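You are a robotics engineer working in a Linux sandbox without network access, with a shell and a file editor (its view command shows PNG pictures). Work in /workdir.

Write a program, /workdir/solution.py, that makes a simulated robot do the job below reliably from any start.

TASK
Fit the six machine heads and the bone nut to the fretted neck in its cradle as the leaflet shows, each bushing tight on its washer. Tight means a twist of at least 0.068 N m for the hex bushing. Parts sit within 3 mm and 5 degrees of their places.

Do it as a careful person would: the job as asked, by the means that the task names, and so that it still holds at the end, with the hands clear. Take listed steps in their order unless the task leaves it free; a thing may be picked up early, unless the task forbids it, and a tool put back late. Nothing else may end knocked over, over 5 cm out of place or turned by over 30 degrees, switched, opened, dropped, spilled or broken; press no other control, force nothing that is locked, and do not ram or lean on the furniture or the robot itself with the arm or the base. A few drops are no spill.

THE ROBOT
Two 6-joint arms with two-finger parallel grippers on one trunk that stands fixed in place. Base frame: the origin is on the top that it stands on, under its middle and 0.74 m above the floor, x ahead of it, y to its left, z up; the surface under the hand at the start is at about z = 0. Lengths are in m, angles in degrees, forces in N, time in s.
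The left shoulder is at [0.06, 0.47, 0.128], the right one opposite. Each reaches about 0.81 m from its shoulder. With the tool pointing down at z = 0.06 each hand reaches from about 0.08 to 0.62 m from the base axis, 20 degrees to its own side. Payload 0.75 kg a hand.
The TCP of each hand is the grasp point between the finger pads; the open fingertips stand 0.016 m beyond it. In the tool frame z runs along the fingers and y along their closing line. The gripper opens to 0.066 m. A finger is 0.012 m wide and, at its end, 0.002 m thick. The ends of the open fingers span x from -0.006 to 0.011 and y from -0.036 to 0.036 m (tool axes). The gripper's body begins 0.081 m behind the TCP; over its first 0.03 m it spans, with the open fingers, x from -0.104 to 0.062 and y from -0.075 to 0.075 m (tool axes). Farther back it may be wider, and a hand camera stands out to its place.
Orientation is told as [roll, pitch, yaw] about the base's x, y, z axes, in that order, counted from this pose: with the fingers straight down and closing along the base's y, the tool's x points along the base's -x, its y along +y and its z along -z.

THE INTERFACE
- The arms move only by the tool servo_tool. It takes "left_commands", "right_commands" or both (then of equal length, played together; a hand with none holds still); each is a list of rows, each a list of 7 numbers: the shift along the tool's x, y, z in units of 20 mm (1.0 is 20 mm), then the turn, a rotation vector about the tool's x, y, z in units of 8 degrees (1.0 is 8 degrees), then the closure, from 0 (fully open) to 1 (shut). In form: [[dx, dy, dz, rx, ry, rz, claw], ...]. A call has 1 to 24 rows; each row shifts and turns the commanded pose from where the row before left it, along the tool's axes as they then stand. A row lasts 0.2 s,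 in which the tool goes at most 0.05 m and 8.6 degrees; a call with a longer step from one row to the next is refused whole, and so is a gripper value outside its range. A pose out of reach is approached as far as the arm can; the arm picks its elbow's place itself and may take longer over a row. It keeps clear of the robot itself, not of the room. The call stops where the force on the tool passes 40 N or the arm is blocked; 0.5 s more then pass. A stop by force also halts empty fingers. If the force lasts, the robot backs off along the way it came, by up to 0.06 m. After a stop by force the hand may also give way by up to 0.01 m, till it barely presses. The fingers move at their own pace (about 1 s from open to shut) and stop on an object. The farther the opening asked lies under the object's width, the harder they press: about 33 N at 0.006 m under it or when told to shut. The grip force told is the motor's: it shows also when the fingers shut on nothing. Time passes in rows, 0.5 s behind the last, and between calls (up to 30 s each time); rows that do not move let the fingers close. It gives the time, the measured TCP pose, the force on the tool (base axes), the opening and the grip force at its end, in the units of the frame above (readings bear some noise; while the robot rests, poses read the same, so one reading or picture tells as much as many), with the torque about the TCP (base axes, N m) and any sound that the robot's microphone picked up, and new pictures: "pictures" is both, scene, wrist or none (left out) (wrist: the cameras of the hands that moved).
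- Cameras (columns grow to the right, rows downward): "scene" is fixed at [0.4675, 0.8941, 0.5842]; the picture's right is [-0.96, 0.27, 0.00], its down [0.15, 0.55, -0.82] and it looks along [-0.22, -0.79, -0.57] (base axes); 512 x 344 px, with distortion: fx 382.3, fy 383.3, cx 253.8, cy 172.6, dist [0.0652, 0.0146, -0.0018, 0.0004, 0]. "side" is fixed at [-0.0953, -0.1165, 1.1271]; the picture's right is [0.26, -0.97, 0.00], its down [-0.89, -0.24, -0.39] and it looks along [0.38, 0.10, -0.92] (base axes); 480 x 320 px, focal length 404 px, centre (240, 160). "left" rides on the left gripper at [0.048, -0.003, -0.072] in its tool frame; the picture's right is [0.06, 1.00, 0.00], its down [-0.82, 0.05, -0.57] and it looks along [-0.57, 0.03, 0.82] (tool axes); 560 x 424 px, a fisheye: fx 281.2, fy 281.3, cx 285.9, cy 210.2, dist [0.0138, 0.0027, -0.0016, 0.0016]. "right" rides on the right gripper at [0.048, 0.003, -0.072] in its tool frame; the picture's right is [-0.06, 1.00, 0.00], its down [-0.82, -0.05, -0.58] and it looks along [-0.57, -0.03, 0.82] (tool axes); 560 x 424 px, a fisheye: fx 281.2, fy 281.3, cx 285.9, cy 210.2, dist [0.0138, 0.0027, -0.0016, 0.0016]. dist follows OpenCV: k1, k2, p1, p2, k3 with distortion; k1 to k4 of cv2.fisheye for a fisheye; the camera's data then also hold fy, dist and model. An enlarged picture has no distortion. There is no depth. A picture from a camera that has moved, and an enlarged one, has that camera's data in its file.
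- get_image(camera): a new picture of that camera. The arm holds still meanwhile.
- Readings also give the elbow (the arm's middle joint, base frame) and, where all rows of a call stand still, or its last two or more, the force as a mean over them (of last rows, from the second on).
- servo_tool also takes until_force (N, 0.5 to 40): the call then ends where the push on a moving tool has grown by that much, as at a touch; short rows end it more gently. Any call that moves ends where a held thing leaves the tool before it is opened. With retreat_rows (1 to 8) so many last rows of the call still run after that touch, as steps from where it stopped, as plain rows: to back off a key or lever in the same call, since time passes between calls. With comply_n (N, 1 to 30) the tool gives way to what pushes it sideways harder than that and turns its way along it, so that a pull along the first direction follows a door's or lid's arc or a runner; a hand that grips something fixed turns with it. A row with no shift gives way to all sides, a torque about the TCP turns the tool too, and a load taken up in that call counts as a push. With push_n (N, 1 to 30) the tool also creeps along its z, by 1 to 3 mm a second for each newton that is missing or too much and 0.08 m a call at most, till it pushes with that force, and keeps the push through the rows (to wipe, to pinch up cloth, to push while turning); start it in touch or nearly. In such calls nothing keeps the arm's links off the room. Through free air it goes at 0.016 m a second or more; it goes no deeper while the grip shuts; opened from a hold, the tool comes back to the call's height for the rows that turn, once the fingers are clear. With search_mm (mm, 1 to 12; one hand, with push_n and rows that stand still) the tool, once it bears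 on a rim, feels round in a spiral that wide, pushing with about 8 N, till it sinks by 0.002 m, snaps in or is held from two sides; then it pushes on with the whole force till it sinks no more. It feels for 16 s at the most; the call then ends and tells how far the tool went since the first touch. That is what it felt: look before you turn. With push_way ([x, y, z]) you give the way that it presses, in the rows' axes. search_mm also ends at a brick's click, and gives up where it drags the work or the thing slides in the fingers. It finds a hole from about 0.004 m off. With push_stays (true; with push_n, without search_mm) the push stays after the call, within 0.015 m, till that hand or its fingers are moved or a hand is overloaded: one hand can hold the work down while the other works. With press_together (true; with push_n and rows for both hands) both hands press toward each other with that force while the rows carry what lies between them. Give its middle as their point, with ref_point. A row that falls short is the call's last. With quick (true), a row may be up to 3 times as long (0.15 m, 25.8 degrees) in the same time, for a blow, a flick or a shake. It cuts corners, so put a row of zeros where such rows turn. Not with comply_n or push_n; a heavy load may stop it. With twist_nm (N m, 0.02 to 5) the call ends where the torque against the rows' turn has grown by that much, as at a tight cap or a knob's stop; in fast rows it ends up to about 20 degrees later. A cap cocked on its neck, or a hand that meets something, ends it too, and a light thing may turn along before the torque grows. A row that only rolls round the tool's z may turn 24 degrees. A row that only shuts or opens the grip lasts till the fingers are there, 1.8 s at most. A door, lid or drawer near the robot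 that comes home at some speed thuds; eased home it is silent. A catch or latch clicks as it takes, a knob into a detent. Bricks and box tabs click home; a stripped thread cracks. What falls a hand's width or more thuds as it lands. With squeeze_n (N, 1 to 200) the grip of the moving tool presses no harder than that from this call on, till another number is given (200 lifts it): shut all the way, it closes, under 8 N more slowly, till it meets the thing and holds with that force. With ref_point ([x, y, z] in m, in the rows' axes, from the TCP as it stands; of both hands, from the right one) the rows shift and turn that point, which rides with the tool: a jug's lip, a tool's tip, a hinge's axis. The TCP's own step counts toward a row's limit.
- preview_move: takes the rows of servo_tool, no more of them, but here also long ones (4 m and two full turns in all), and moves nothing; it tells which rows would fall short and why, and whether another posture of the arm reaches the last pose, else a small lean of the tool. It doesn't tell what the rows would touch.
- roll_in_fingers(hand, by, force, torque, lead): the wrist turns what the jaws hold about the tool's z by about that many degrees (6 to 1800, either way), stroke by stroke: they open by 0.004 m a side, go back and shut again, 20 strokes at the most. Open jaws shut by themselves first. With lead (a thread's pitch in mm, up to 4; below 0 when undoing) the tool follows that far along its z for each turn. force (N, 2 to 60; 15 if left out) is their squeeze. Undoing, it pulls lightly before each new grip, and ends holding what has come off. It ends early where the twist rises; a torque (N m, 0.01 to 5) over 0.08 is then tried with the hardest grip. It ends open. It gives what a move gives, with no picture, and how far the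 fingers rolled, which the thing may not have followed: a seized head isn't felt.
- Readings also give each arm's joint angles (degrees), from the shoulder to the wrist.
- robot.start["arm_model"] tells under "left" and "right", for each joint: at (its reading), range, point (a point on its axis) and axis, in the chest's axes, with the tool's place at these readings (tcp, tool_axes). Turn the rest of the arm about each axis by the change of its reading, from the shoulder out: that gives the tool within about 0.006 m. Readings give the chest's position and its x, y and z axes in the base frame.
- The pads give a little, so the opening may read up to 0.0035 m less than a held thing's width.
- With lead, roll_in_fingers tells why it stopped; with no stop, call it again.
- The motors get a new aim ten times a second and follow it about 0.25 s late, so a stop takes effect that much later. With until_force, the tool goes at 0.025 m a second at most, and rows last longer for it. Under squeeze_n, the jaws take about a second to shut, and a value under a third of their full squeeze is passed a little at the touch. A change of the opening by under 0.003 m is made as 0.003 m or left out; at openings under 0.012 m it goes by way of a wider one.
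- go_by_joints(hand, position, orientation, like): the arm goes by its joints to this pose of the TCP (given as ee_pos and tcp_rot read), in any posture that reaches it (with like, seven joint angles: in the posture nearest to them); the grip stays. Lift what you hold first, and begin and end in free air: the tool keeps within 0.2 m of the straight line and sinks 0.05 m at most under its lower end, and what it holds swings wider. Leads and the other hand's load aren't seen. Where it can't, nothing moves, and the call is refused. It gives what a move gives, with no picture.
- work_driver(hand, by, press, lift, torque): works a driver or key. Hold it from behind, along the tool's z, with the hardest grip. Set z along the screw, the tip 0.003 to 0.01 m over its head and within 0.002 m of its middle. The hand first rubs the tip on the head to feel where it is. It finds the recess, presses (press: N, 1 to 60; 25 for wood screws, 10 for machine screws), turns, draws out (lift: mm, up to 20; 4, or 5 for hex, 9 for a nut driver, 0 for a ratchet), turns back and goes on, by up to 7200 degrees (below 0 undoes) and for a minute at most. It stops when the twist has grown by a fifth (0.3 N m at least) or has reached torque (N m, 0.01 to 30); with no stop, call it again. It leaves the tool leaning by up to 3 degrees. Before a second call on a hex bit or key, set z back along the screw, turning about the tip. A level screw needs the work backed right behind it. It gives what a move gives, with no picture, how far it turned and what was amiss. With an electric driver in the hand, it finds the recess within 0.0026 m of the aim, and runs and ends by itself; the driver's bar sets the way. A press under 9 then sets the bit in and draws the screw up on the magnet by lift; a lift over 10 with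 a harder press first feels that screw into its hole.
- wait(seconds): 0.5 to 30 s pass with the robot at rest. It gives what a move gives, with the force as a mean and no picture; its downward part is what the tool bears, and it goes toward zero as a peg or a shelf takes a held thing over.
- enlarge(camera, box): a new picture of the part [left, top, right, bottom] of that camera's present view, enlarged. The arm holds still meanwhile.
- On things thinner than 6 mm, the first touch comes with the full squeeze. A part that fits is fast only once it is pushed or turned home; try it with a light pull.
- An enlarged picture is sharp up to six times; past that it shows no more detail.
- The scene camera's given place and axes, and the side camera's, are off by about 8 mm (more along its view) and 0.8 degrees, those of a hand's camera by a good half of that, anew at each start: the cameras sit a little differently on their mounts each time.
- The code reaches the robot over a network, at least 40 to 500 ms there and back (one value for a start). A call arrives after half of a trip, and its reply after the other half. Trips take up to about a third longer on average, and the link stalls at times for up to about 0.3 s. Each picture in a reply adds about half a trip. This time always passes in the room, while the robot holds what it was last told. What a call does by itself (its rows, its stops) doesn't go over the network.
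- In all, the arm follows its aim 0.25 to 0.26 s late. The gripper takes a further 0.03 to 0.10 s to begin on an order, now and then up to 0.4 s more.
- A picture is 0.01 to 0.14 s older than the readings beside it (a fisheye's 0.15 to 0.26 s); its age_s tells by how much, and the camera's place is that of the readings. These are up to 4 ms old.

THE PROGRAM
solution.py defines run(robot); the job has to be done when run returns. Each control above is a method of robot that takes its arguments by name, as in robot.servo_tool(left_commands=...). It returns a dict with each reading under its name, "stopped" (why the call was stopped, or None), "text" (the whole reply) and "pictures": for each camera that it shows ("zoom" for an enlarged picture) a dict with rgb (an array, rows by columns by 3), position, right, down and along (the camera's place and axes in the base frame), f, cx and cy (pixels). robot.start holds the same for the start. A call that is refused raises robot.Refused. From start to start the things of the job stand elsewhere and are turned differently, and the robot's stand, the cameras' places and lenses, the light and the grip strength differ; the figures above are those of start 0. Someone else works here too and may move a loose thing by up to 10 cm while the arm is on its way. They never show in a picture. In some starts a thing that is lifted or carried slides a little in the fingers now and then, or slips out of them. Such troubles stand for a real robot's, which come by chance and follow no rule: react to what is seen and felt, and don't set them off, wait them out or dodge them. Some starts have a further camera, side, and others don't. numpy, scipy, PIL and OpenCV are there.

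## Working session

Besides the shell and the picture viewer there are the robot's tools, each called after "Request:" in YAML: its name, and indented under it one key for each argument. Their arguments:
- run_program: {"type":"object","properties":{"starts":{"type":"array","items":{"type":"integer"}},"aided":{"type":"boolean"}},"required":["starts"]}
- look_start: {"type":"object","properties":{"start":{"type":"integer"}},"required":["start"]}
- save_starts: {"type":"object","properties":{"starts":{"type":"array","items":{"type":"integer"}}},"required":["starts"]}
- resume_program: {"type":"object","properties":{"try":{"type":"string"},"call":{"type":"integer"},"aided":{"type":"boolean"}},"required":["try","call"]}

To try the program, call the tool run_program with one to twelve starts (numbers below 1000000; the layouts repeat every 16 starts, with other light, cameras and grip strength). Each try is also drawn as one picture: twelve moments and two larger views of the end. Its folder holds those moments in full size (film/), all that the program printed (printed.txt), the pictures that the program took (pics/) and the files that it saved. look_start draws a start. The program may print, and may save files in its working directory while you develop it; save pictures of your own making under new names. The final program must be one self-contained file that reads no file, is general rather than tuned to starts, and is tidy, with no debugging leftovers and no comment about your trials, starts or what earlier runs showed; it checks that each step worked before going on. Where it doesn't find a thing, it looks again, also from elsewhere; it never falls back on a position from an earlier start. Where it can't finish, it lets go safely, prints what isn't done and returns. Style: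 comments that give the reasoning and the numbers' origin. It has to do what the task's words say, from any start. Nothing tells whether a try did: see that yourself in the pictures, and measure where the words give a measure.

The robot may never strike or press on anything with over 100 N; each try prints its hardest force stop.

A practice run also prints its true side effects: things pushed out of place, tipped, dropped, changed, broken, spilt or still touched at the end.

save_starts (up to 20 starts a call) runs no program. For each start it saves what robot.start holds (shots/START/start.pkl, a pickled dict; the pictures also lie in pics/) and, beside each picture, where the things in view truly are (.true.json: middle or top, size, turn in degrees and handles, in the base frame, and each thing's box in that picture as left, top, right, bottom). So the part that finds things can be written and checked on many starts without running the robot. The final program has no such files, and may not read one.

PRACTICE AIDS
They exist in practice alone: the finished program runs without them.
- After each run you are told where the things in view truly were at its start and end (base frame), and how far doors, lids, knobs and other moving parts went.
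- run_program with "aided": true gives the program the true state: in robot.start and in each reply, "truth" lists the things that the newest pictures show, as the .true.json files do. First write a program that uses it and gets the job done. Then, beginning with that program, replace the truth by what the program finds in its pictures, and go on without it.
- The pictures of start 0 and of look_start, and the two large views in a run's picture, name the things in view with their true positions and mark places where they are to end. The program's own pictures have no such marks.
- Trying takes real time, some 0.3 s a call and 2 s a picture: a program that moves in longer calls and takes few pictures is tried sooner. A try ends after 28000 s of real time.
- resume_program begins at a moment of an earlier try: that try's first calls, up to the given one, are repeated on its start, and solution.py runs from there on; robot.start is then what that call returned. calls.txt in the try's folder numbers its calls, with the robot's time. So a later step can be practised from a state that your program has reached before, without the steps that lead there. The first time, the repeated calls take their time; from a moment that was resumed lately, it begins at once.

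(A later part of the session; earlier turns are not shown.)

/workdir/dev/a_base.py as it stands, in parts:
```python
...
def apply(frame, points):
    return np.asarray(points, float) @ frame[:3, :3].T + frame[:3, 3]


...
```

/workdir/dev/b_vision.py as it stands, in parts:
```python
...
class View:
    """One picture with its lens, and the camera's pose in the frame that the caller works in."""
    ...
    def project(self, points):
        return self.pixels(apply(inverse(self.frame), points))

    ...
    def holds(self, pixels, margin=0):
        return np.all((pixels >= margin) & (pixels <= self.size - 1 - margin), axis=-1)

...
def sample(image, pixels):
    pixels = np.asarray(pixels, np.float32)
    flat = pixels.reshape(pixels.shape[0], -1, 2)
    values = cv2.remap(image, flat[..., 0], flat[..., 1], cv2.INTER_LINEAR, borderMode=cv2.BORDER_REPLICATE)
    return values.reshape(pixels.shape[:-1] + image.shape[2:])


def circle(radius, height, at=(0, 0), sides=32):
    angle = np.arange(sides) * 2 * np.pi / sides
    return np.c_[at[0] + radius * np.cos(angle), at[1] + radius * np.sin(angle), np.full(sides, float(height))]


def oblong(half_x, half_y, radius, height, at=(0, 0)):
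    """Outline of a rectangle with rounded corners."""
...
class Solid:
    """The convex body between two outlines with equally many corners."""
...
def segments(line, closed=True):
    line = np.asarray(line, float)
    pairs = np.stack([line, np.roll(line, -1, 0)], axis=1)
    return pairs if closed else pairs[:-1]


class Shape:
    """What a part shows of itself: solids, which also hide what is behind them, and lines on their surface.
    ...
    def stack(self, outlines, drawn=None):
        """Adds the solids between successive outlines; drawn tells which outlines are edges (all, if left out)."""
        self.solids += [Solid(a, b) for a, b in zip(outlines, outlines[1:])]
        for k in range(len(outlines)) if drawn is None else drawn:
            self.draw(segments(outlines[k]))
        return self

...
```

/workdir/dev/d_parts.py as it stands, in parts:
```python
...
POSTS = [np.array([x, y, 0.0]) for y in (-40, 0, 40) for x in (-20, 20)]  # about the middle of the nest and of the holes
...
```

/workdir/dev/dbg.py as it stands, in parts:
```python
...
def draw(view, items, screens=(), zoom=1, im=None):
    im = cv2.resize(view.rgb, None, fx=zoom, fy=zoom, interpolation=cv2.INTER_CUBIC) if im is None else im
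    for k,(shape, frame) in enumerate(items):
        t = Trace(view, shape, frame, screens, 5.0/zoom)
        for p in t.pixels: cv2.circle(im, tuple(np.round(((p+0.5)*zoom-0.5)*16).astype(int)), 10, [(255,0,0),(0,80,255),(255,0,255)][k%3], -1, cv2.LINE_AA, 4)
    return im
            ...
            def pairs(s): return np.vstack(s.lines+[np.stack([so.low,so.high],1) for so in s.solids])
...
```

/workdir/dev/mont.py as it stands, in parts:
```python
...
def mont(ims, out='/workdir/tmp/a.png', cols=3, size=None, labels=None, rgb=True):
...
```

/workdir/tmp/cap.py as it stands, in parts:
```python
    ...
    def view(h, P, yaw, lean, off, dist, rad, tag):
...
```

```bash
cd /workdir && cat dev/dbg.py dev/mont.py mk.sh; cat tmp/exp4.py; cat tmp/cal2.py; cat tmp/geo7.py; ls shots/0 shots/0/pics; cat shots/0/pics/*side*.true.json | head -80
```

```text
import sys, pickle, glob, time
sys.path.insert(0,'/workdir/dev')
from mont import mont
import numpy as np
np.set_printoptions(precision=2, suppress=True, linewidth=170)
for _f in sorted(glob.glob('/workdir/dev/[a-y]_*.py')): exec(compile(open(_f).read(), _f, 'exec'))
def draw(view, items, screens=(), zoom=1, im=None):
    im = cv2.resize(view.rgb, None, fx=zoom, fy=zoom, interpolation=cv2.INTER_CUBIC) if im is None else im
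    for k,(shape, frame) in enumerate(items):
        t = Trace(view, shape, frame, screens, 5.0/zoom)
        for p in t.pixels: cv2.circle(im, tuple(np.round(((p+0.5)*zoom-0.5)*16).astype(int)), 10, [(255,0,0),(0,80,255),(255,0,255)][k%3], -1, cv2.LINE_AA, 4)
    return im
def rectify(view, frame, x0, x1, y0, y1, z, res=8, grid=10):
    xs=np.arange(x0,x1,1/res); ys=np.arange(y1,y0,-1/res)
    P=np.stack([*np.meshgrid(xs,ys),np.full((len(ys),len(xs)),float(z))],-1)
    px=view.project(apply(frame,P)).astype(np.float32)
    im=cv2.remap(view.rgb,px[...,0],px[...,1],cv2.INTER_CUBIC)
    if grid:
        for x in np.arange(np.ceil(x0/grid)*grid,x1,grid):
            for y in np.arange(np.ceil(y0/grid)*grid,y1,grid): cv2.circle(im,(int(round((x-x0)*res)),int(round((y1-y)*res))),1,(255,0,0),-1)
            cv2.putText(im,'%g'%x,(int((x-x0)*res)-8,12),0,0.4,(255,255,0))
        for y in np.arange(np.ceil(y0/grid)*grid,y1,grid): cv2.putText(im,'%g'%y,(0,int((y1-y)*res)+4),0,0.4,(255,255,0))
    return im
def measure(views, frames, make, g, free, screens=None, rounds=(6,4,3,3), verbose=True):
    """joint fit of geometry g (dict) and one pose per view"""
    from scipy.optimize import least_squares
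    g=dict(g); frames=list(frames); screens=screens or [[]]*len(views)
    for w in rounds:
        sh=make(g); rows=[]; rhs=[]; nv=len(views)
        for k,(v,f) in enumerate(zip(views,frames)):
            t=Trace(v,sh,f,screens[k],4.0); t.search(max(6,1.5*w)); m,wt=t.misses(f,0.37*w)
            wt=np.sqrt(wt)
            eye=apply(inverse(f),v.frame[:3,3])
            def pairs(s): return np.vstack(s.lines+[np.stack([so.low,so.high],1) for so in s.solids])
            pa=pairs(sh); d=pa[:,1]-pa[:,0]; u=np.clip(np.einsum('nmk,mk->nm',t.points[:,None]-pa[None,:,0],d)/((d*d).sum(1)+1e-12),0,1)
            idx=np.argmin(np.linalg.norm(pa[None,:,0]+u[...,None]*d[None]-t.points[:,None],axis=2),1); u=u[np.arange(len(idx)),idx][:,None]
            R=t.rates(f,f[:3,3]); J=np.zeros((len(m),len(free)+6*nv)); J[:,len(free)+6*k:len(free)+6*k+6]=R
            for j,n in enumerate(free):
                pb=pairs(make({**g,n:g[n]+0.01}))-pa
                J[:,j]=np.sum(((pb[idx,0]*(1-u)+pb[idx,1]*u)@f[:3,:3].T)*R[:,:3],1)/0.01
            rows.append(J*wt[:,None]); rhs.append(m*wt)
        J=np.vstack(rows); r=np.concatenate(rhs); H=J.T@J+np.diag([1.]*len(free)+[0.01,0.01,0.01,10,10,10]*nv)
        s=-np.linalg.solve(H,J.T@r); sd=np.sqrt(np.diag(np.linalg.inv(H)))
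        for j,n in enumerate(free): g[n]+=s[j]
        for k in range(nv):
            d=s[len(free)+6*k:][:6]; frames[k]=pose(frames[k][:3,3]+d[:3],turn(d[3:])@frames[k][:3,:3])
    if verbose: print(' '.join('%s=%.2f(%.2f)'%(n,g[n],sd[j]) for j,n in enumerate(free)),'rms %.2f'%np.sqrt((r**2).mean()))
    return g,frames
def unpack(d):
    v=View.__new__(View); v.__dict__.update(d); v.blurred={}; return v
import cv2, numpy as np
def mont(ims, out='/workdir/tmp/a.png', cols=3, size=None, labels=None, rgb=True):
    ims=[np.ascontiguousarray(i[:,:,::-1] if rgb else i) for i in ims]
    h=max(i.shape[0] for i in ims); w=max(i.shape[1] for i in ims)
    rows=(len(ims)+cols-1)//cols; o=np.zeros((rows*h,cols*w,3),np.uint8)
    for k,i in enumerate(ims):
        if labels: i=i.copy(); cv2.putText(i,str(labels[k]),(4,22),0,0.7,(0,255,255),2)
        o[k//cols*h:k//cols*h+i.shape[0],k%cols*w:k%cols*w+i.shape[1]]=i
    if size: o=cv2.resize(o,None,fx=size,fy=size,interpolation=cv2.INTER_AREA)
    cv2.imwrite(out,o)
#!/bin/bash
cd /workdir; cat dev/[a-y]_*.py $1 > solution.py; python3 -c "import ast;ast.parse(open('solution.py').read())"

import pickle
np.set_printoptions(precision=2, suppress=True, linewidth=160)
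def run(robot):
    L,R=Arm(robot,'left'),Arm(robot,'right'); LOG=[]; NEST=nest_shape()
    def keep(v,tag,**k): v.blurred={}; LOG.append(dict(tag=tag,v=dict(v.__dict__),L=L.tool,R=R.tool,**k))
    find_eye(L); find_eye(R)
    R.follow([pose((300,-330,230),tool_axes(0))])
    P=np.array([300,47,27.]); N=pose(P)
    def cal(a,views,known=None):
        S=[]; eye=a.eye; G=N
        for yaw,lean,off,dist in views:
            T=a.viewpoint(P,dist,yaw,lean,off)
            if not a.reaches(T): continue
            a.follow([T],rest=1); v=a.look(P,75)
            f=fit([v],NEST,G,(10,10,10,4,4,4),[a.screens()],hunt=22,reach=4); f=fit([v],NEST,f.frame,(10,10,10,3,3,3),[a.screens()])
            if f.share>0.75: S.append((a.joints,inverse(v.frame)@f.frame)); G=find_offsets(a,eye,S,known)
        print(len(S),a.offsets,G[:3,3]); return G
    N=cal(L,((-60,0,15,200),(-60,25,30,200),(-130,0,15,200),(-150,25,30,200),(-60,0,50,330),(20,25,30,200),(60,0,15,200)))
    L.follow([pose((300,330,230),tool_axes(0))])
    cal(R,((0,0,25,200),(60,0,25,200),(60,20,30,200),(130,10,30,200),(60,10,40,330)),N)
    for y in (-265,-545):
        Q=apply(N,[0,y,10])
        for yaw,lean,off in ((0,0,10),(0,10,45),(-80 if y<-400 else 90,10,45)):
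            R.follow([R.viewpoint(Q,200,yaw,lean,off)],rest=1); keep(R.look(Q,70),'rest',N=N)
    R.follow([pose((350,-200,260),tool_axes(0,25))],rest=1); keep(R.look(),'leaflet')
    L.follow([pose((400,300,260),tool_axes(-50,25))],rest=1); keep(L.look(),'leaflet')
    L.follow([pose((560,350,200),tool_axes(-85,30))],rest=1); keep(L.look(),'leaflet')
    L.follow([pose((300,250,230),tool_axes(-90,55))],rest=1)
    for yaw,w in ((0,66),(90,66),(90,20),(180,20)):
        R.claw=1-w/66; R.follow([pose((300,-80,150),tool_axes(yaw))],rest=3); L.note(R.reply); keep(L.look(apply(R.tool,[0,0,-90]),150),'hand')
    R.follow([pose((300,-330,230),tool_axes(0))])
    Q=np.array([281,234,5.])
    L.follow([pose((300,250,230),tool_axes(-40))])
    for yaw,lean,off,d in ((-90,0,15,140),(-90,10,45,170),(0,10,45,170),(90,0,45,170)):
        L.follow([L.viewpoint(Q,d,yaw,lean,off)],rest=1); keep(L.look(Q,27),'nut')
    Q=np.array([470,310,10.])
    for yaw,lean,off,d in ((0,0,10,260),(0,10,45,260)):
        L.follow([L.viewpoint(Q,d,yaw,lean,off)],rest=1); keep(L.look(Q,120),'strip')
    pickle.dump(LOG,open('log.pkl','wb'))
exec(open('/workdir/dev/dbg.py').read())
from scipy.optimize import least_squares
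class Rb: pass
OUT=pickle.load(open('tmp/cal.pkl','rb'))
CAL={}
def run(model,verbose=False):
  tot=[]
  for s in (2,3,5,6):
    r=Rb(); r.start=pickle.load(open(f'shots/{s}/start.pkl','rb'))
    A={h:Arm(r,h) for h in ('left','right')}
    n=30
    def cam(h,q,p):
        a=A[h]; T,ax,pt=a.links(q); dq=p[:6].copy()
        if 'sag' in model:
            el,wr=pt[2],pt[3]; hand=wr+100*T[:3,2]
            M=[(0.8,(a.shoulder+el)/2,1),(0.9,(el+wr)/2,2),(1.0,hand,5)]
            tau=np.array([sum(m*np.cross(c-pt[j],[0,0,-9.81e-3])@ax[j] for m,c,k in M if j<=k) for j in range(6)])
            dq+=p[12:18]*tau
        if 'gain' in model: dq+=p[18:24]*(q-np.array([-60 if h=='left' else 65,25,70,0,85,0]))/100
        T=a.forward(q+dq)
        if 'base' in model: T=pose(p[24:27]+a.shoulder,turn(np.radians(p[27:30])))@pose(-a.shoulder)@T
        return T@pose([0,0,16])@pose(p[6:9],turn(np.radians(p[9:12])))@pose([0,0,-16])@OUT[s,h][0]
    sd=np.r_[[4]*6,[2]*3,[1.5]*3,[1]*6,[3]*6,[5]*3,[1]*3]
    def res(x,raw=False):
        N=pose(x[:3],turn(Z,x[3])); o=[]
        for k,h in enumerate(A):
            p=x[4+n*k:][:n]
            for q,rel,sp,_ in OUT[s,h][2]:
                E=cam(h,q,p)@rel; o.append(np.r_[E[:3,3]-N[:3,3],np.degrees(turn_vector(E[:3,:3]@N[:3,:3].T))])
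        if raw: return np.array(o)
        return np.r_[(np.array(o)/[.4,.4,.4,.15,.15,.1]).ravel(),x[4:]/np.r_[sd,sd],(x[2]-27)/0.5]
    x=np.r_[OUT[s,'left'][2][0][3][:3,3],0,np.zeros(2*n)]
    x=least_squares(res,x).x; o=res(x,True); tot.append(o)
    for k,h in enumerate(A):
        p=x[4+n*k:][:n]; L=pickle.load(open(f'runs/007_start{s}/log.pkl','rb'))[0]
        CAL[s,h]=(pose([0,0,16])@pose(p[6:9],turn(np.radians(p[9:12])))@pose([0,0,-16])@OUT[s,h][0],{i:cam(h,e['q'],p) for i,e in enumerate(L) if e['h']==h},pose(x[:3],turn(Z,x[3])))
    if verbose:
        print(s,x[:4]); 
        for k in (0,1): p=x[4+n*k:][:n]; print('  off',p[:6],'eye',p[6:12],'\n    sag',p[12:18],'gain',p[18:24],'base',p[24:])
        if s==6: print(o)
  print(model,np.vstack(tot).std(0))
run(['sag']); pickle.dump(CAL,open('tmp/cal3.pkl','wb'))
exec(open('/workdir/dev/dbg.py').read())
L=pickle.load(open('runs/010_start2/log.pkl','rb'))
def nut(g):
    s=Shape(); c=g['c']
    s.stack([oblong(g['a']-g['cb'],g['b']-g['cb'],.3,0),oblong(g['a'],g['b'],g['r'],g['cb']),oblong(g['a'],g['b'],g['r'],g['h']-c),oblong(g['a']-c,g['b']-c,.3,g['h'])],[0,1,2,3] if g['all'] else [1,2])
    for k in range(6):
        for d in (-1,1):
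            x=(k-2.5)*g['p']+d*g['w']; s.draw([[x,-2.3,g['hs']],[x,2.3,g['hs']]],Z)
    return s
g=dict(a=21,b=2.5,r=.8,h=10,c=.5,cb=.3,p=7,w=.4,hs=10.1,all=1)
V=[unpack(e['v']) for e in L[13:17]]; V=[V[0],V[2],V[3]]
fr=[fit([v],nut(g),pose((279,230,0),turn(Z,1)),(5,5,2,1,1,4),hunt=10,reach=1.5) for v in V]
print([(f.share,f.frame[:3,3]) for f in fr])
g,fr=measure(V,[f.frame for f in fr],nut,g,['b','r','h','c','cb','p','w','hs'],rounds=(8,6,4,4,3,3)); print([f[:3,3] for f in fr])
ims=[draw(v,[(nut(g),f)],zoom=2)[200:920,100:1020] for v,f in zip(V,fr)]
def strip(g):
    s=Shape(); s.stack([oblong(g['a'],g['b'],1,0),oblong(g['a'],g['b'],1,g['h'])])
    for k in range(6): s=s+washer_shape().moved(pose((g['x'],(k-2.5)*34,17)))
    return s
g=dict(a=38,b=104,h=9,x=-20)
V=[unpack(e['v']) for e in L[17:19]]
fr=[fit([v],strip(g),pose((465,311,0),turn(Z,8)),(5,5,2,1,1,4),hunt=10,reach=2) for v in V]
g,fr=measure(V,[f.frame for f in fr],strip,g,list(g),rounds=(8,6,4,4,3,3)); print([f[:3,3] for f in fr])
CAL=pickle.load(open('tmp/cal3.pkl','rb')); L=pickle.load(open(f'runs/007_start2/log.pkl','rb'))[0]
ims.append(rectify(View(L[5]['pic'],CAL[2,'left'][1][5]),pose(),-50,200,-150,150,0,res=2.4,grid=20))
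mont(ims,cols=2,size=.7)
shots/0:
pics
start.pkl

shots/0/pics:
000_left.json
000_left.png
000_left.true.json
000_right.json
000_right.png
000_right.true.json
000_scene.json
000_scene.png
000_scene.true.json
000_side.json
000_side.png
000_side.true.json
{"time_s": 0.0, "things": [{"name": "fretted maple neck", "centre": [0.416, -0.225, 0.014], "size": [0.653, 0.073, 0.028], "yaw": -88.0, "tilt": 0, "foot_top_z": [0.0, 0.028], "box": [213, 131, 434, 194]}, {"name": "slotted bone nut", "centre": [0.093, -0.011, 0.005], "size": [0.005, 0.042, 0.01], "yaw": 179.0, "tilt": 0, "foot_top_z": [0.0, 0.01], "box": [214, 247, 229, 253]}, {"name": "machine head", "centre": [0.268, 0.453, 0.02], "size": [0.023, 0.048, 0.04], "yaw": -42.0, "tilt": 0, "foot_top_z": [0.0, 0.04], "box": [84, 147, 95, 162]}, {"name": "dished washer", "centre": [0.447, 0.347, 0.018], "size": [0.015, 0.015, 0.002], "yaw": -90.0, "tilt": 0, "foot_top_z": [0.017, 0.019]}, {"name": "machine head", "centre": [0.271, 0.231, 0.02], "size": [0.023, 0.048, 0.04], "yaw": 109.0, "tilt": 0, "foot_top_z": [0.0, 0.04], "box": [155, 161, 163, 178]}, {"name": "dished washer", "centre": [0.447, 0.313, 0.018], "size": [0.015, 0.015, 0.002], "yaw": -90.0, "tilt": 0, "foot_top_z": [0.017, 0.019]}, {"name": "machine head", "centre": [0.375, 0.199, 0.02], "size": [0.023, 0.048, 0.04], "yaw": 161.0, "tilt": 0, "foot_top_z": [0.0, 0.04], "box": [172, 134, 187, 149]}, {"name": "dished washer", "centre": [0.447, 0.279, 0.018], "size": [0.015, 0.015, 0.002], "yaw": -90.0, "tilt": 0, "foot_top_z": [0.017, 0.019]}, {"name": "machine head", "centre": [0.289, 0.293, 0.02], "size": [0.023, 0.048, 0.04], "yaw": 32.0, "tilt": 0, "foot_top_z": [0.0, 0.04], "box": [133, 154, 150, 164]}, {"name": "dished washer", "centre": [0.447, 0.245, 0.018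], "size": [0.015, 0.015, 0.002], "yaw": -90.0, "tilt": 0, "foot_top_z": [0.017, 0.019]}, {"name": "machine head", "centre": [0.628, 0.414, 0.02], "size": [0.023, 0.048, 0.04], "yaw": 7.0, "tilt": 0, "foot_top_z": [0.0, 0.04], "box": [135, 55, 150, 66]}, {"name": "dished washer", "centre": [0.447, 0.211, 0.018], "size": [0.015, 0.015, 0.002], "yaw": -90.0, "tilt": 0, "foot_top_z": [0.017, 0.019]}, {"name": "machine head", "centre": [0.206, 0.298, 0.02], "size": [0.023, 0.048, 0.04], "yaw": -131.0, "tilt": 0, "foot_top_z": [0.0, 0.04], "box": [121, 179, 139, 192]}, {"name": "dished washer", "centre": [0.447, 0.177, 0.018], "size": [0.015, 0.015, 0.002], "yaw": -90.0, "tilt": 0, "foot_top_z": [0.017, 0.019]}, {"name": "hex bushing", "centre": [0.612, 0.224, 0.005], "size": [0.01, 0.012, 0.013], "yaw": -87.0, "tilt": 83, "foot_top_z": [-0.001, 0.011]}, {"name": "hex bushing", "centre": [0.552, 0.236, 0.005], "size": [0.01, 0.012, 0.013], "yaw": 71.0, "tilt": 83, "foot_top_z": [-0.001, 0.011]}]}
```

View /workdir/start0/pics/000_scene.png

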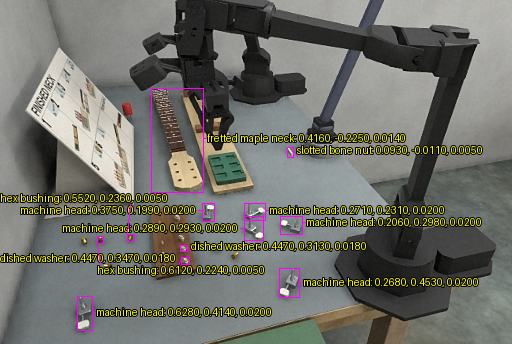

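View /workdir/tmp/m_side0.png

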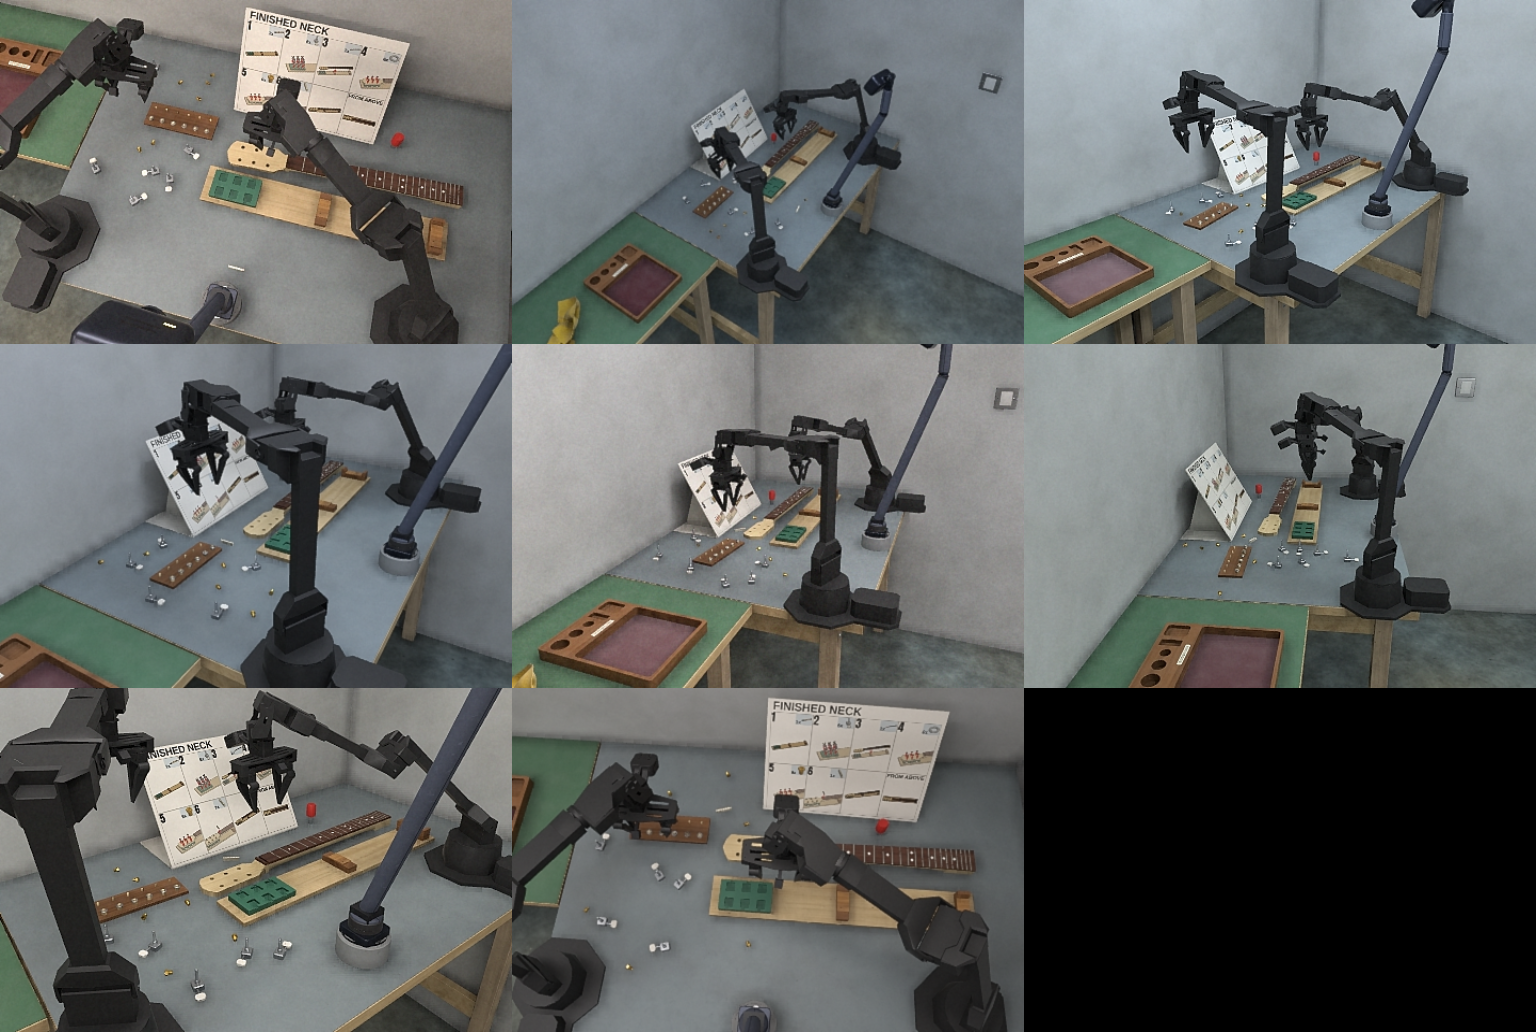

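```bash
cd /workdir && cat > tmp/a.py <<'E'
exec(open('/workdir/dev/dbg.py').read())
CAL=pickle.load(open('tmp/cal3.pkl','rb'))
ims=[]
for s in (2,5):
    L=pickle.load(open(f'runs/007_start{s}/log.pkl','rb'))[0]
    print([(i,e['h'],e.get('tag')) for i,e in enumerate(L)][:8], L[2].keys())
    for i in range(2,7): ims.append(np.asarray(L[i]['pic']['rgb']))
    ims.append(np.zeros((424,560,3),np.uint8))
mont(ims,cols=3)
E
python3 tmp/a.py; cat tmp/exp1.py
```

```text
[(0, 'left', 'fingers'), (1, 'right', 'fingers'), (2, 'left', 'survey'), (3, 'left', 'survey'), (4, 'left', 'survey'), (5, 'left', 'survey'), (6, 'left', 'survey'), (7, 'left', 'nest')] dict_keys(['tag', 'h', 'pic', 'read', 'q', 'opening', 'truth'])
[(0, 'left', 'fingers'), (1, 'right', 'fingers'), (2, 'left', 'survey'), (3, 'left', 'survey'), (4, 'left', 'survey'), (5, 'left', 'survey'), (6, 'left', 'survey'), (7, 'left', 'nest')] dict_keys(['tag', 'h', 'pic', 'read', 'q', 'opening', 'truth'])

import pickle
np.set_printoptions(precision=2, suppress=True, linewidth=160)
def run(robot):
    S=robot.start; A={h:Arm(robot,h) for h in ('left','right')}; LOG=[]; MOV=[]
    def go(a,T,**k):
        q=a.angles(T)
        if np.any(q<LOWEST) or np.any(q>HIGHEST): print('unreach',q); return False
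        q0=a.joints.copy(); aim0=a.aim.copy()
        st=a.follow([q],**k)
        if st: print('STOP',st)
        MOV.append((a.side,q0,aim0,q,a.joints.copy(),a.reply['t'])); return True
    def shot(a,P=None,rad=None,tag=''):
        if P is None: r=robot.get_image(camera=a.side)
        else:
            v=View(S['pictures'][a.side]); t0=Arm(robot,a.side).read; v.frame=a.read@inverse(t0)@v.told
            uv=v.project(P); k=rad/np.linalg.norm(P-v.frame[:3,3])*v.focal[0]
            r=robot.enlarge(camera=a.side,box=[int(max(0,uv[0]-k)),int(max(0,uv[1]-k)),int(min(560,uv[0]+k)),int(min(424,uv[1]+k))])
        LOG.append(dict(tag=tag,h=a.side,pic=list(r['pictures'].values())[0],read=a.read.copy(),q=a.joints.copy(),opening=a.opening,truth=r.get('truth')))
    def viewpose(P,yaw,lean,off,dist):
        R=tool_axes(yaw,lean); d=R@np.array([-np.sin(np.radians(off)),0,np.cos(np.radians(off))])
        return pose(P-d*dist-R@np.array([48,0,-72]),R)
    L,R=A['left'],A['right']
    for a in (L,R):
        r=robot.enlarge(camera=a.side,box=[150,110,420,250]); LOG.append(dict(tag='fingers',h=a.side,pic=r['pictures']['zoom'],read=a.read.copy(),q=a.joints.copy(),opening=a.opening))
    go(R,pose((300,-330,230),tool_axes(0)))
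    for p,yaw,lean in (((400,380,230),0,-10),((520,380,230),0,0),((230,330,230),-20,-10),((180,60,230),-30,-10),((400,120,230),0,-5)):
        if go(L,pose(p,tool_axes(yaw,lean)),rest=1): shot(L,tag='survey')
    v=View(LOG[-1]['pic'])
    best=None
    for e in LOG[-2:]:
        v=View(e['pic']); im=v.rgb.astype(float); m=((im[...,1]>1.5*im[...,0])&(im[...,1]>1.1*im[...,2])&(im[...,1]>40)).astype(np.uint8)
        n,lab,st,cen=cv2.connectedComponentsWithStats(m)
        for k in range(1,n):
            P=v.on_level(cen[k],27)
            if 200<P[0]<380 and -100<P[1]<150 and (best is None or st[k,4]>best[0]): best=(st[k,4],P)
    P=best[1]; print('nest',P)
    views=((0,0,15,200),(-60,0,15,200),(-130,0,15,200),(60,0,15,200),(-60,25,30,200),(-60,-25,28,200),(20,25,30,200),(20,-25,28,200),(-150,25,30,200),(-60,0,5,330),(-60,0,50,330),(-60,0,28,150))
    for yaw,lean,off,dist in views:
        if go(L,viewpose(P,yaw,lean,off,dist),rest=1): shot(L,P,75,'nest')
    # fine settling
    rng=np.random.default_rng(1)
    for k in range(6):
        T=pose(P+[rng.uniform(-20,20),rng.uniform(-40,40),rng.uniform(50,70)],tool_axes(-60))
        for it in range(5):
            go(L,T); print('settle',k,it,L.read[:3,3]-T[:3,3],L.joints-L.angles(T),'%.1f'%L.reply['t'])
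    go(L,pose((300,330,230),tool_axes(0)))
    for yaw,lean,off,dist in ((0,0,25,200),(60,0,25,200),(60,20,30,200),(130,10,30,200),(0,20,30,200),(60,10,40,330)):
        if go(R,viewpose(P,yaw,lean,off,dist),rest=1): shot(R,P,75,'nest')
    go(R,pose((300,0,200),tool_axes(0)),rest=1); go(L,pose((300,300,130),tool_axes(-90,30)),rest=1); shot(L,tag='other')
    pickle.dump((LOG,MOV,P),open('log.pkl','wb'))
    print('\n'*30)
```

View /workdir/tmp/a.png

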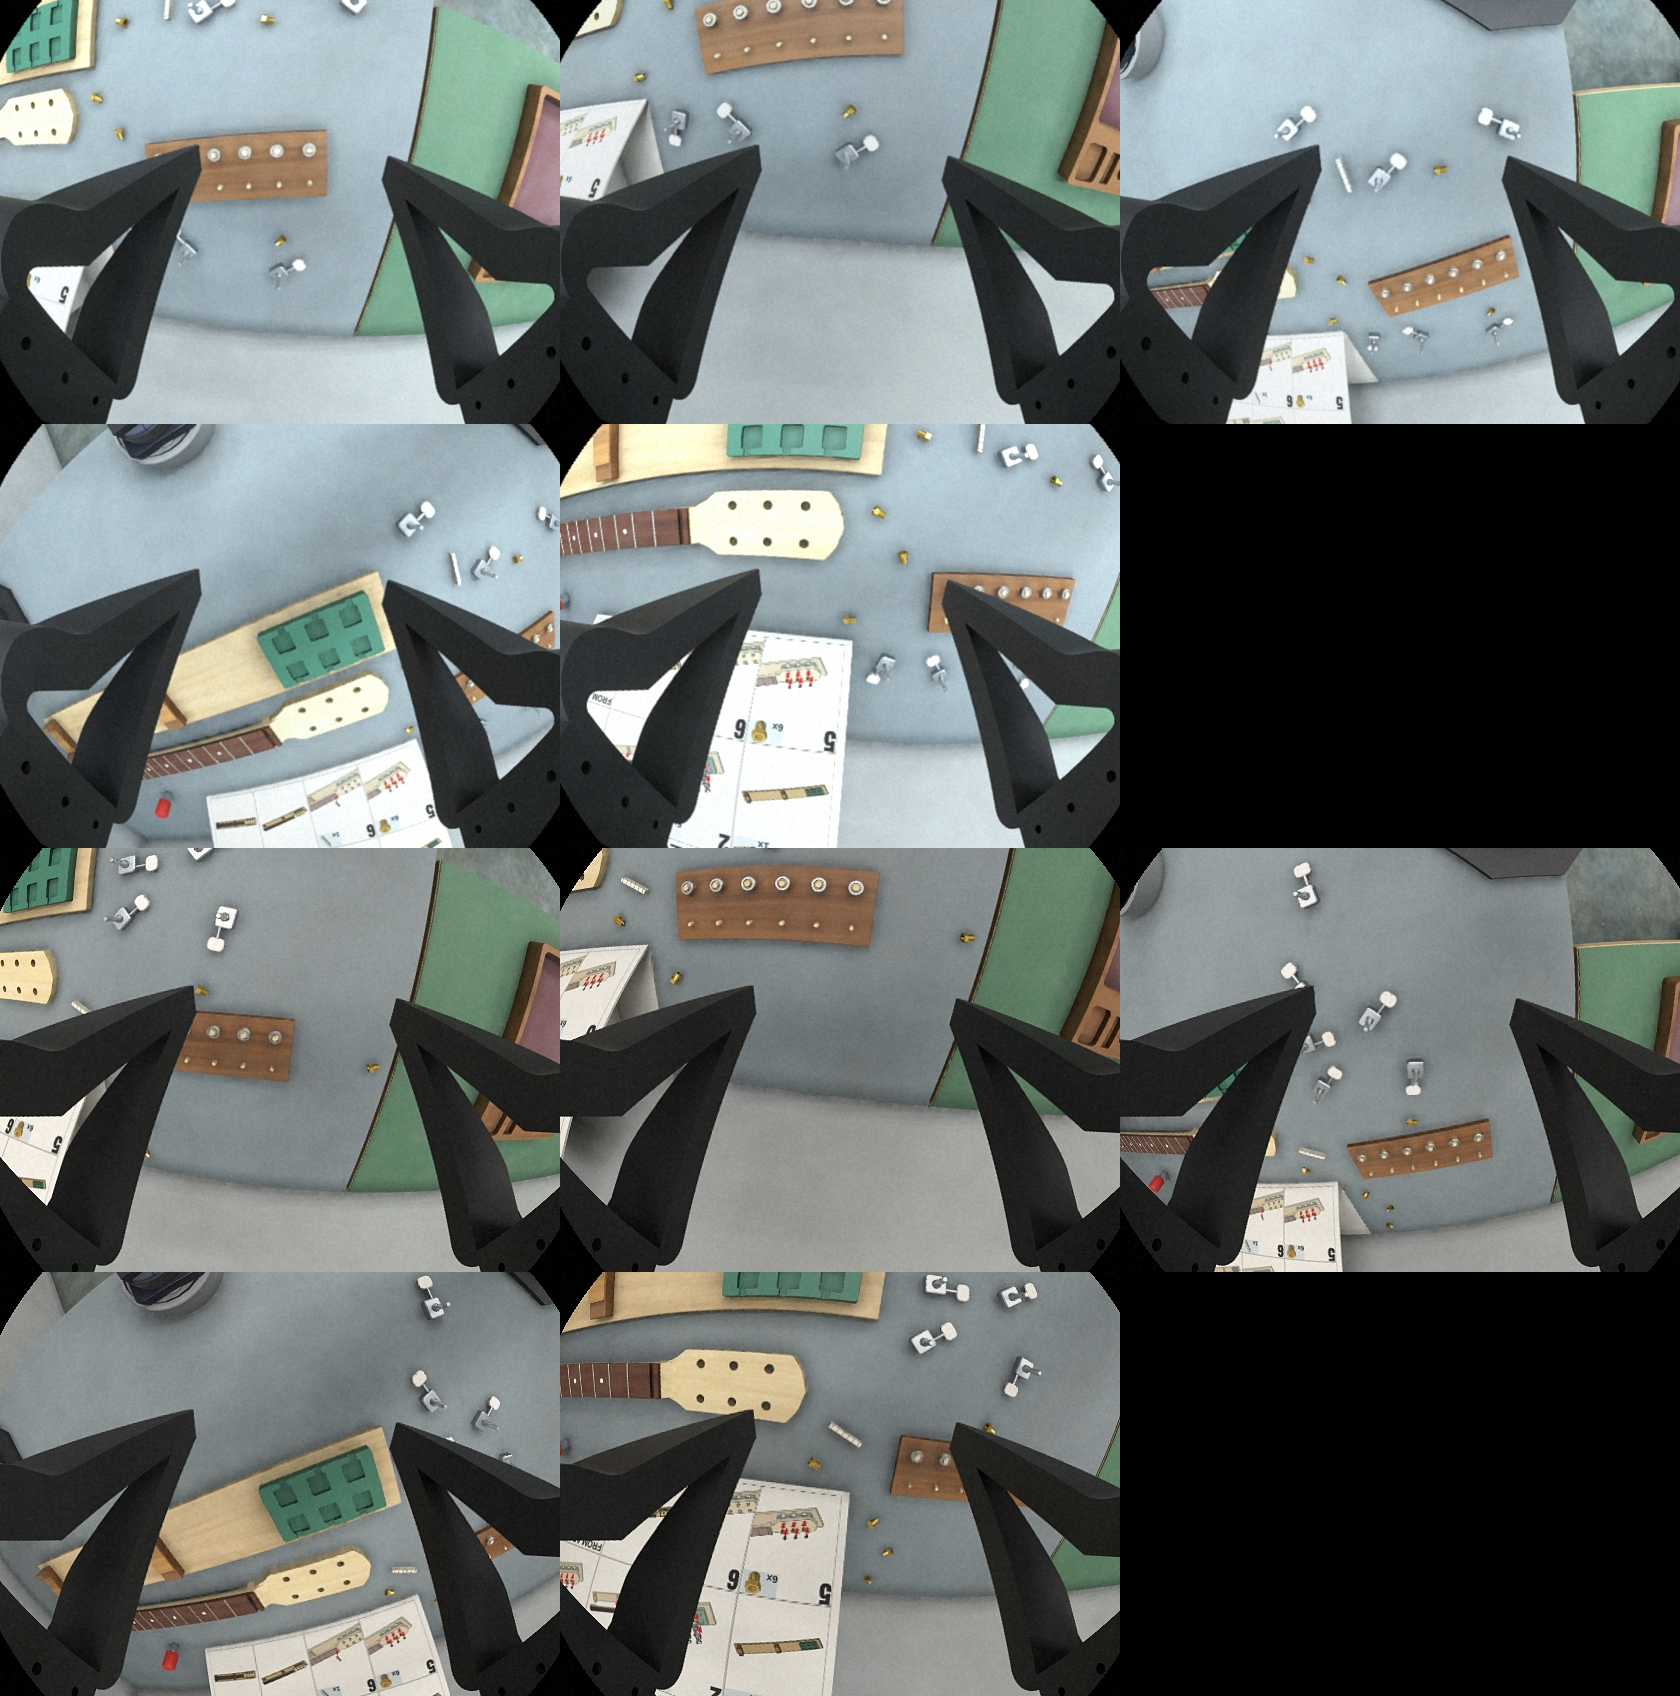

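```bash
cd /workdir && cat >> dev/d_parts.py <<'E'


def ends_of(rows, height):
    """The outline of a body that is symmetric about y, from (half width, y) pairs."""
    return np.array([[x, y, height] for x, y in rows] + [[-x, y, height] for x, y in rows[::-1] if x], float)


def box(half_x, ys, zs):
    return Solid(*(ends_of([(half_x, y) for y in ys], z) for z in zs))


HEADSTOCK = [(22, -84), (26.9, -72), (35.3, -60), (36.3, 63.2), (22, 74.2), (0, 81)]
HEADSTOCK_TOP, FRETBOARD_TOP = 14.0, 28.15
SLOT = np.array([0, -98.9, 24.1])  # the middle of the nut slot's floor; the slot is 5.67 mm wide
HEEL = -572.0


def neck_half_width(y):
    return np.interp(y, [HEEL, SLOT[1]], [28, 20.65])


def neck_shape():
    """Origin on the back, amid the six holes; y points to the headstock's tip."""
    top = ends_of(HEADSTOCK, HEADSTOCK_TOP)
    shape = Shape(blocks=[Solid(ends_of(HEADSTOCK[2:], 0), ends_of(HEADSTOCK[2:], HEADSTOCK_TOP - 0.1))])
    shape.draw(segments(top, False)).draw([segments(circle(5.05, HEADSTOCK_TOP, post)) for post in POSTS])
    for near, far in ((-89.85, -96.07), (-101.74, -150)):
        rows = [(neck_half_width(y), y) for y in (far, near)]
        shape.blocks.append(Solid(ends_of(rows, 22.5), ends_of(rows, FRETBOARD_TOP - 0.1)))
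        shape.draw(segments(ends_of(rows, FRETBOARD_TOP), far > -100))
    return shape


def fretboard_shape(near, far):
    """The fretboard's edges and frets between two places along the neck; the scale is 648 mm."""
    shape = Shape().draw([[[side * neck_half_width(y), y, FRETBOARD_TOP] for y in (near, far)] for side in (-1, 1)])
    for y in -101.74 - 648 * (1 - 2 ** (-np.arange(1, 22) / 12)):
        if far < y < near:
            shape.draw([[[side * (neck_half_width(y) - 1), y + d, FRETBOARD_TOP + 0.3] for side in (-1, 1)] for d in (-1.08, 1.08)])
    return shape


def nut_shape():
    """Origin in the middle of its underside, x along it; six string slots cross its top."""
    shape = Shape().stack([oblong(21, 2.49, 0.64, 0.3), oblong(21, 2.49, 0.64, 9.4)])
    return shape.draw([[[x + d, y, 9.95] for y in (-2.3, 2.3)] for x in np.arange(-17.5, 18, 7) for d in (-0.45, 0.45)], Z)


PEGS = [np.array([-19.85, y, 17.0]) for y in np.arange(-85, 86, 34)]  # where the washers rest on the strip


def strip_shape():
    return Shape().stack([oblong(38, 105, 1, 0), oblong(38, 105, 1, 8.06)])


def leaflet_shape():
    """Origin under the left end of its lower edge; it leans back along x."""
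    return Shape().draw(segments([[0, -424, 4], [0, 0, 4], [147, 0, 266], [147, -424, 266]]))
E
cat > tmp/a.py <<'E'
exec(open('/workdir/dev/dbg.py').read())
CAL=pickle.load(open('tmp/cal3.pkl','rb'))
CELL=2.0
GRID=np.stack([*np.meshgrid(np.arange(0,780,CELL),np.arange(-400,620,CELL))],-1)
MIX=np.array([[1/3,1,-.5],[1/3,0,1],[1/3,-1,-.5]],np.float32)
def hues(view):
    tones=view.tones(0.7)@MIX
    px=view.project(np.dstack([GRID,np.zeros(GRID.shape[:2])])[::3,::3].reshape(-1,3)); px=px[view.holds(px)]
    t=sample(tones,px[None])[0]
    t=t[t[:,0]>np.percentile(t[:,0],90)-0.9]
    m=np.median(t,0)
    for _ in range(3): m=np.median(t[np.linalg.norm((t-m)*[.4,1,1],axis=1)<0.12],0)
    tones=tones-m
    dark=((tones[...,0]<-0.45)&(tones[...,1]<0.25)).astype(np.uint8)
    dark=cv2.dilate(cv2.morphologyEx(dark,cv2.MORPH_OPEN,np.ones((7,7))),np.ones((13,13)))
    return tones,dark==0,m
ims=[]
for s in (2,3,5,6):
    L=pickle.load(open(f'runs/007_start{s}/log.pkl','rb'))[0]
    V=[View(L[i]['pic'],CAL[s,'left'][1][i]) for i in range(2,7)]
    P=np.dstack([GRID,np.full(GRID.shape[:2],10.)]); M=np.zeros(P.shape,np.float32); best=np.full(P.shape[:2],1e9)
    for v in V:
        t,ok,m=hues(v); px=v.project(P); d=np.linalg.norm(P-v.frame[:3,3],axis=2)
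        good=v.holds(px,3)&(sample(ok.astype(np.float32),px)>0.99)&(d<best)
        M[good]=sample(t,px)[good]; best[good]=d[good]
    N=CAL[s,'left'][2]
    def at(p): return M[int((p[1]+400)/2),int(p[0]/2)]
    T={t['name']:np.array(t['centre'])*1000 for e in L[2:7] for t in e['truth']['things']} if isinstance(L[2]['truth'],dict) else {t['name']:np.array(t['centre'])*1000 for e in L[2:7] for t in e['truth']}
    nk=T['fretted maple neck']
    print(s,'table',m,'nest',at(N[:3,3]),'board',at(apply(N,[0,-130,0])),'head',at(nk+[0,265,0]),'fret',at(nk+[8,125,0]),'strip',at(T['dished washer']+[20,0,0]))
    ims.append(np.clip(128+M*[150,200,300],0,255).astype(np.uint8)[::-1])
mont(ims,cols=4)
E
python3 tmp/a.py
```

```text
2 table [ 5.31 -0.14  0.03] nest [-0.18 -0.19  0.26] board [0.28 0.24 0.03] head [ 0.3   0.19 -0.  ] fret [-0.45  0.45 -0.09] strip [-0.22  0.5  -0.02]
3 table [ 5.26 -0.1   0.01] nest [-0.08 -0.13  0.19] board [0.3  0.31 0.06] head [0.33 0.25 0.06] fret [-0.65  0.45 -0.09] strip [-0.38  0.55 -0.03]
5 table [ 5.01 -0.05  0.02] nest [-0.21 -0.19  0.26] board [0.22 0.39 0.03] head [0.36 0.36 0.05] fret [-0.94  0.42 -0.12] strip [-0.31  0.56 -0.04]
6 table [ 5.05 -0.02  0.02] nest [0. 0. 0.] board [0.13 0.38 0.03] head [0.37 0.36 0.05] fret [-0.41  0.42 -0.1 ] strip [-0.31  0.51 -0.03]
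```

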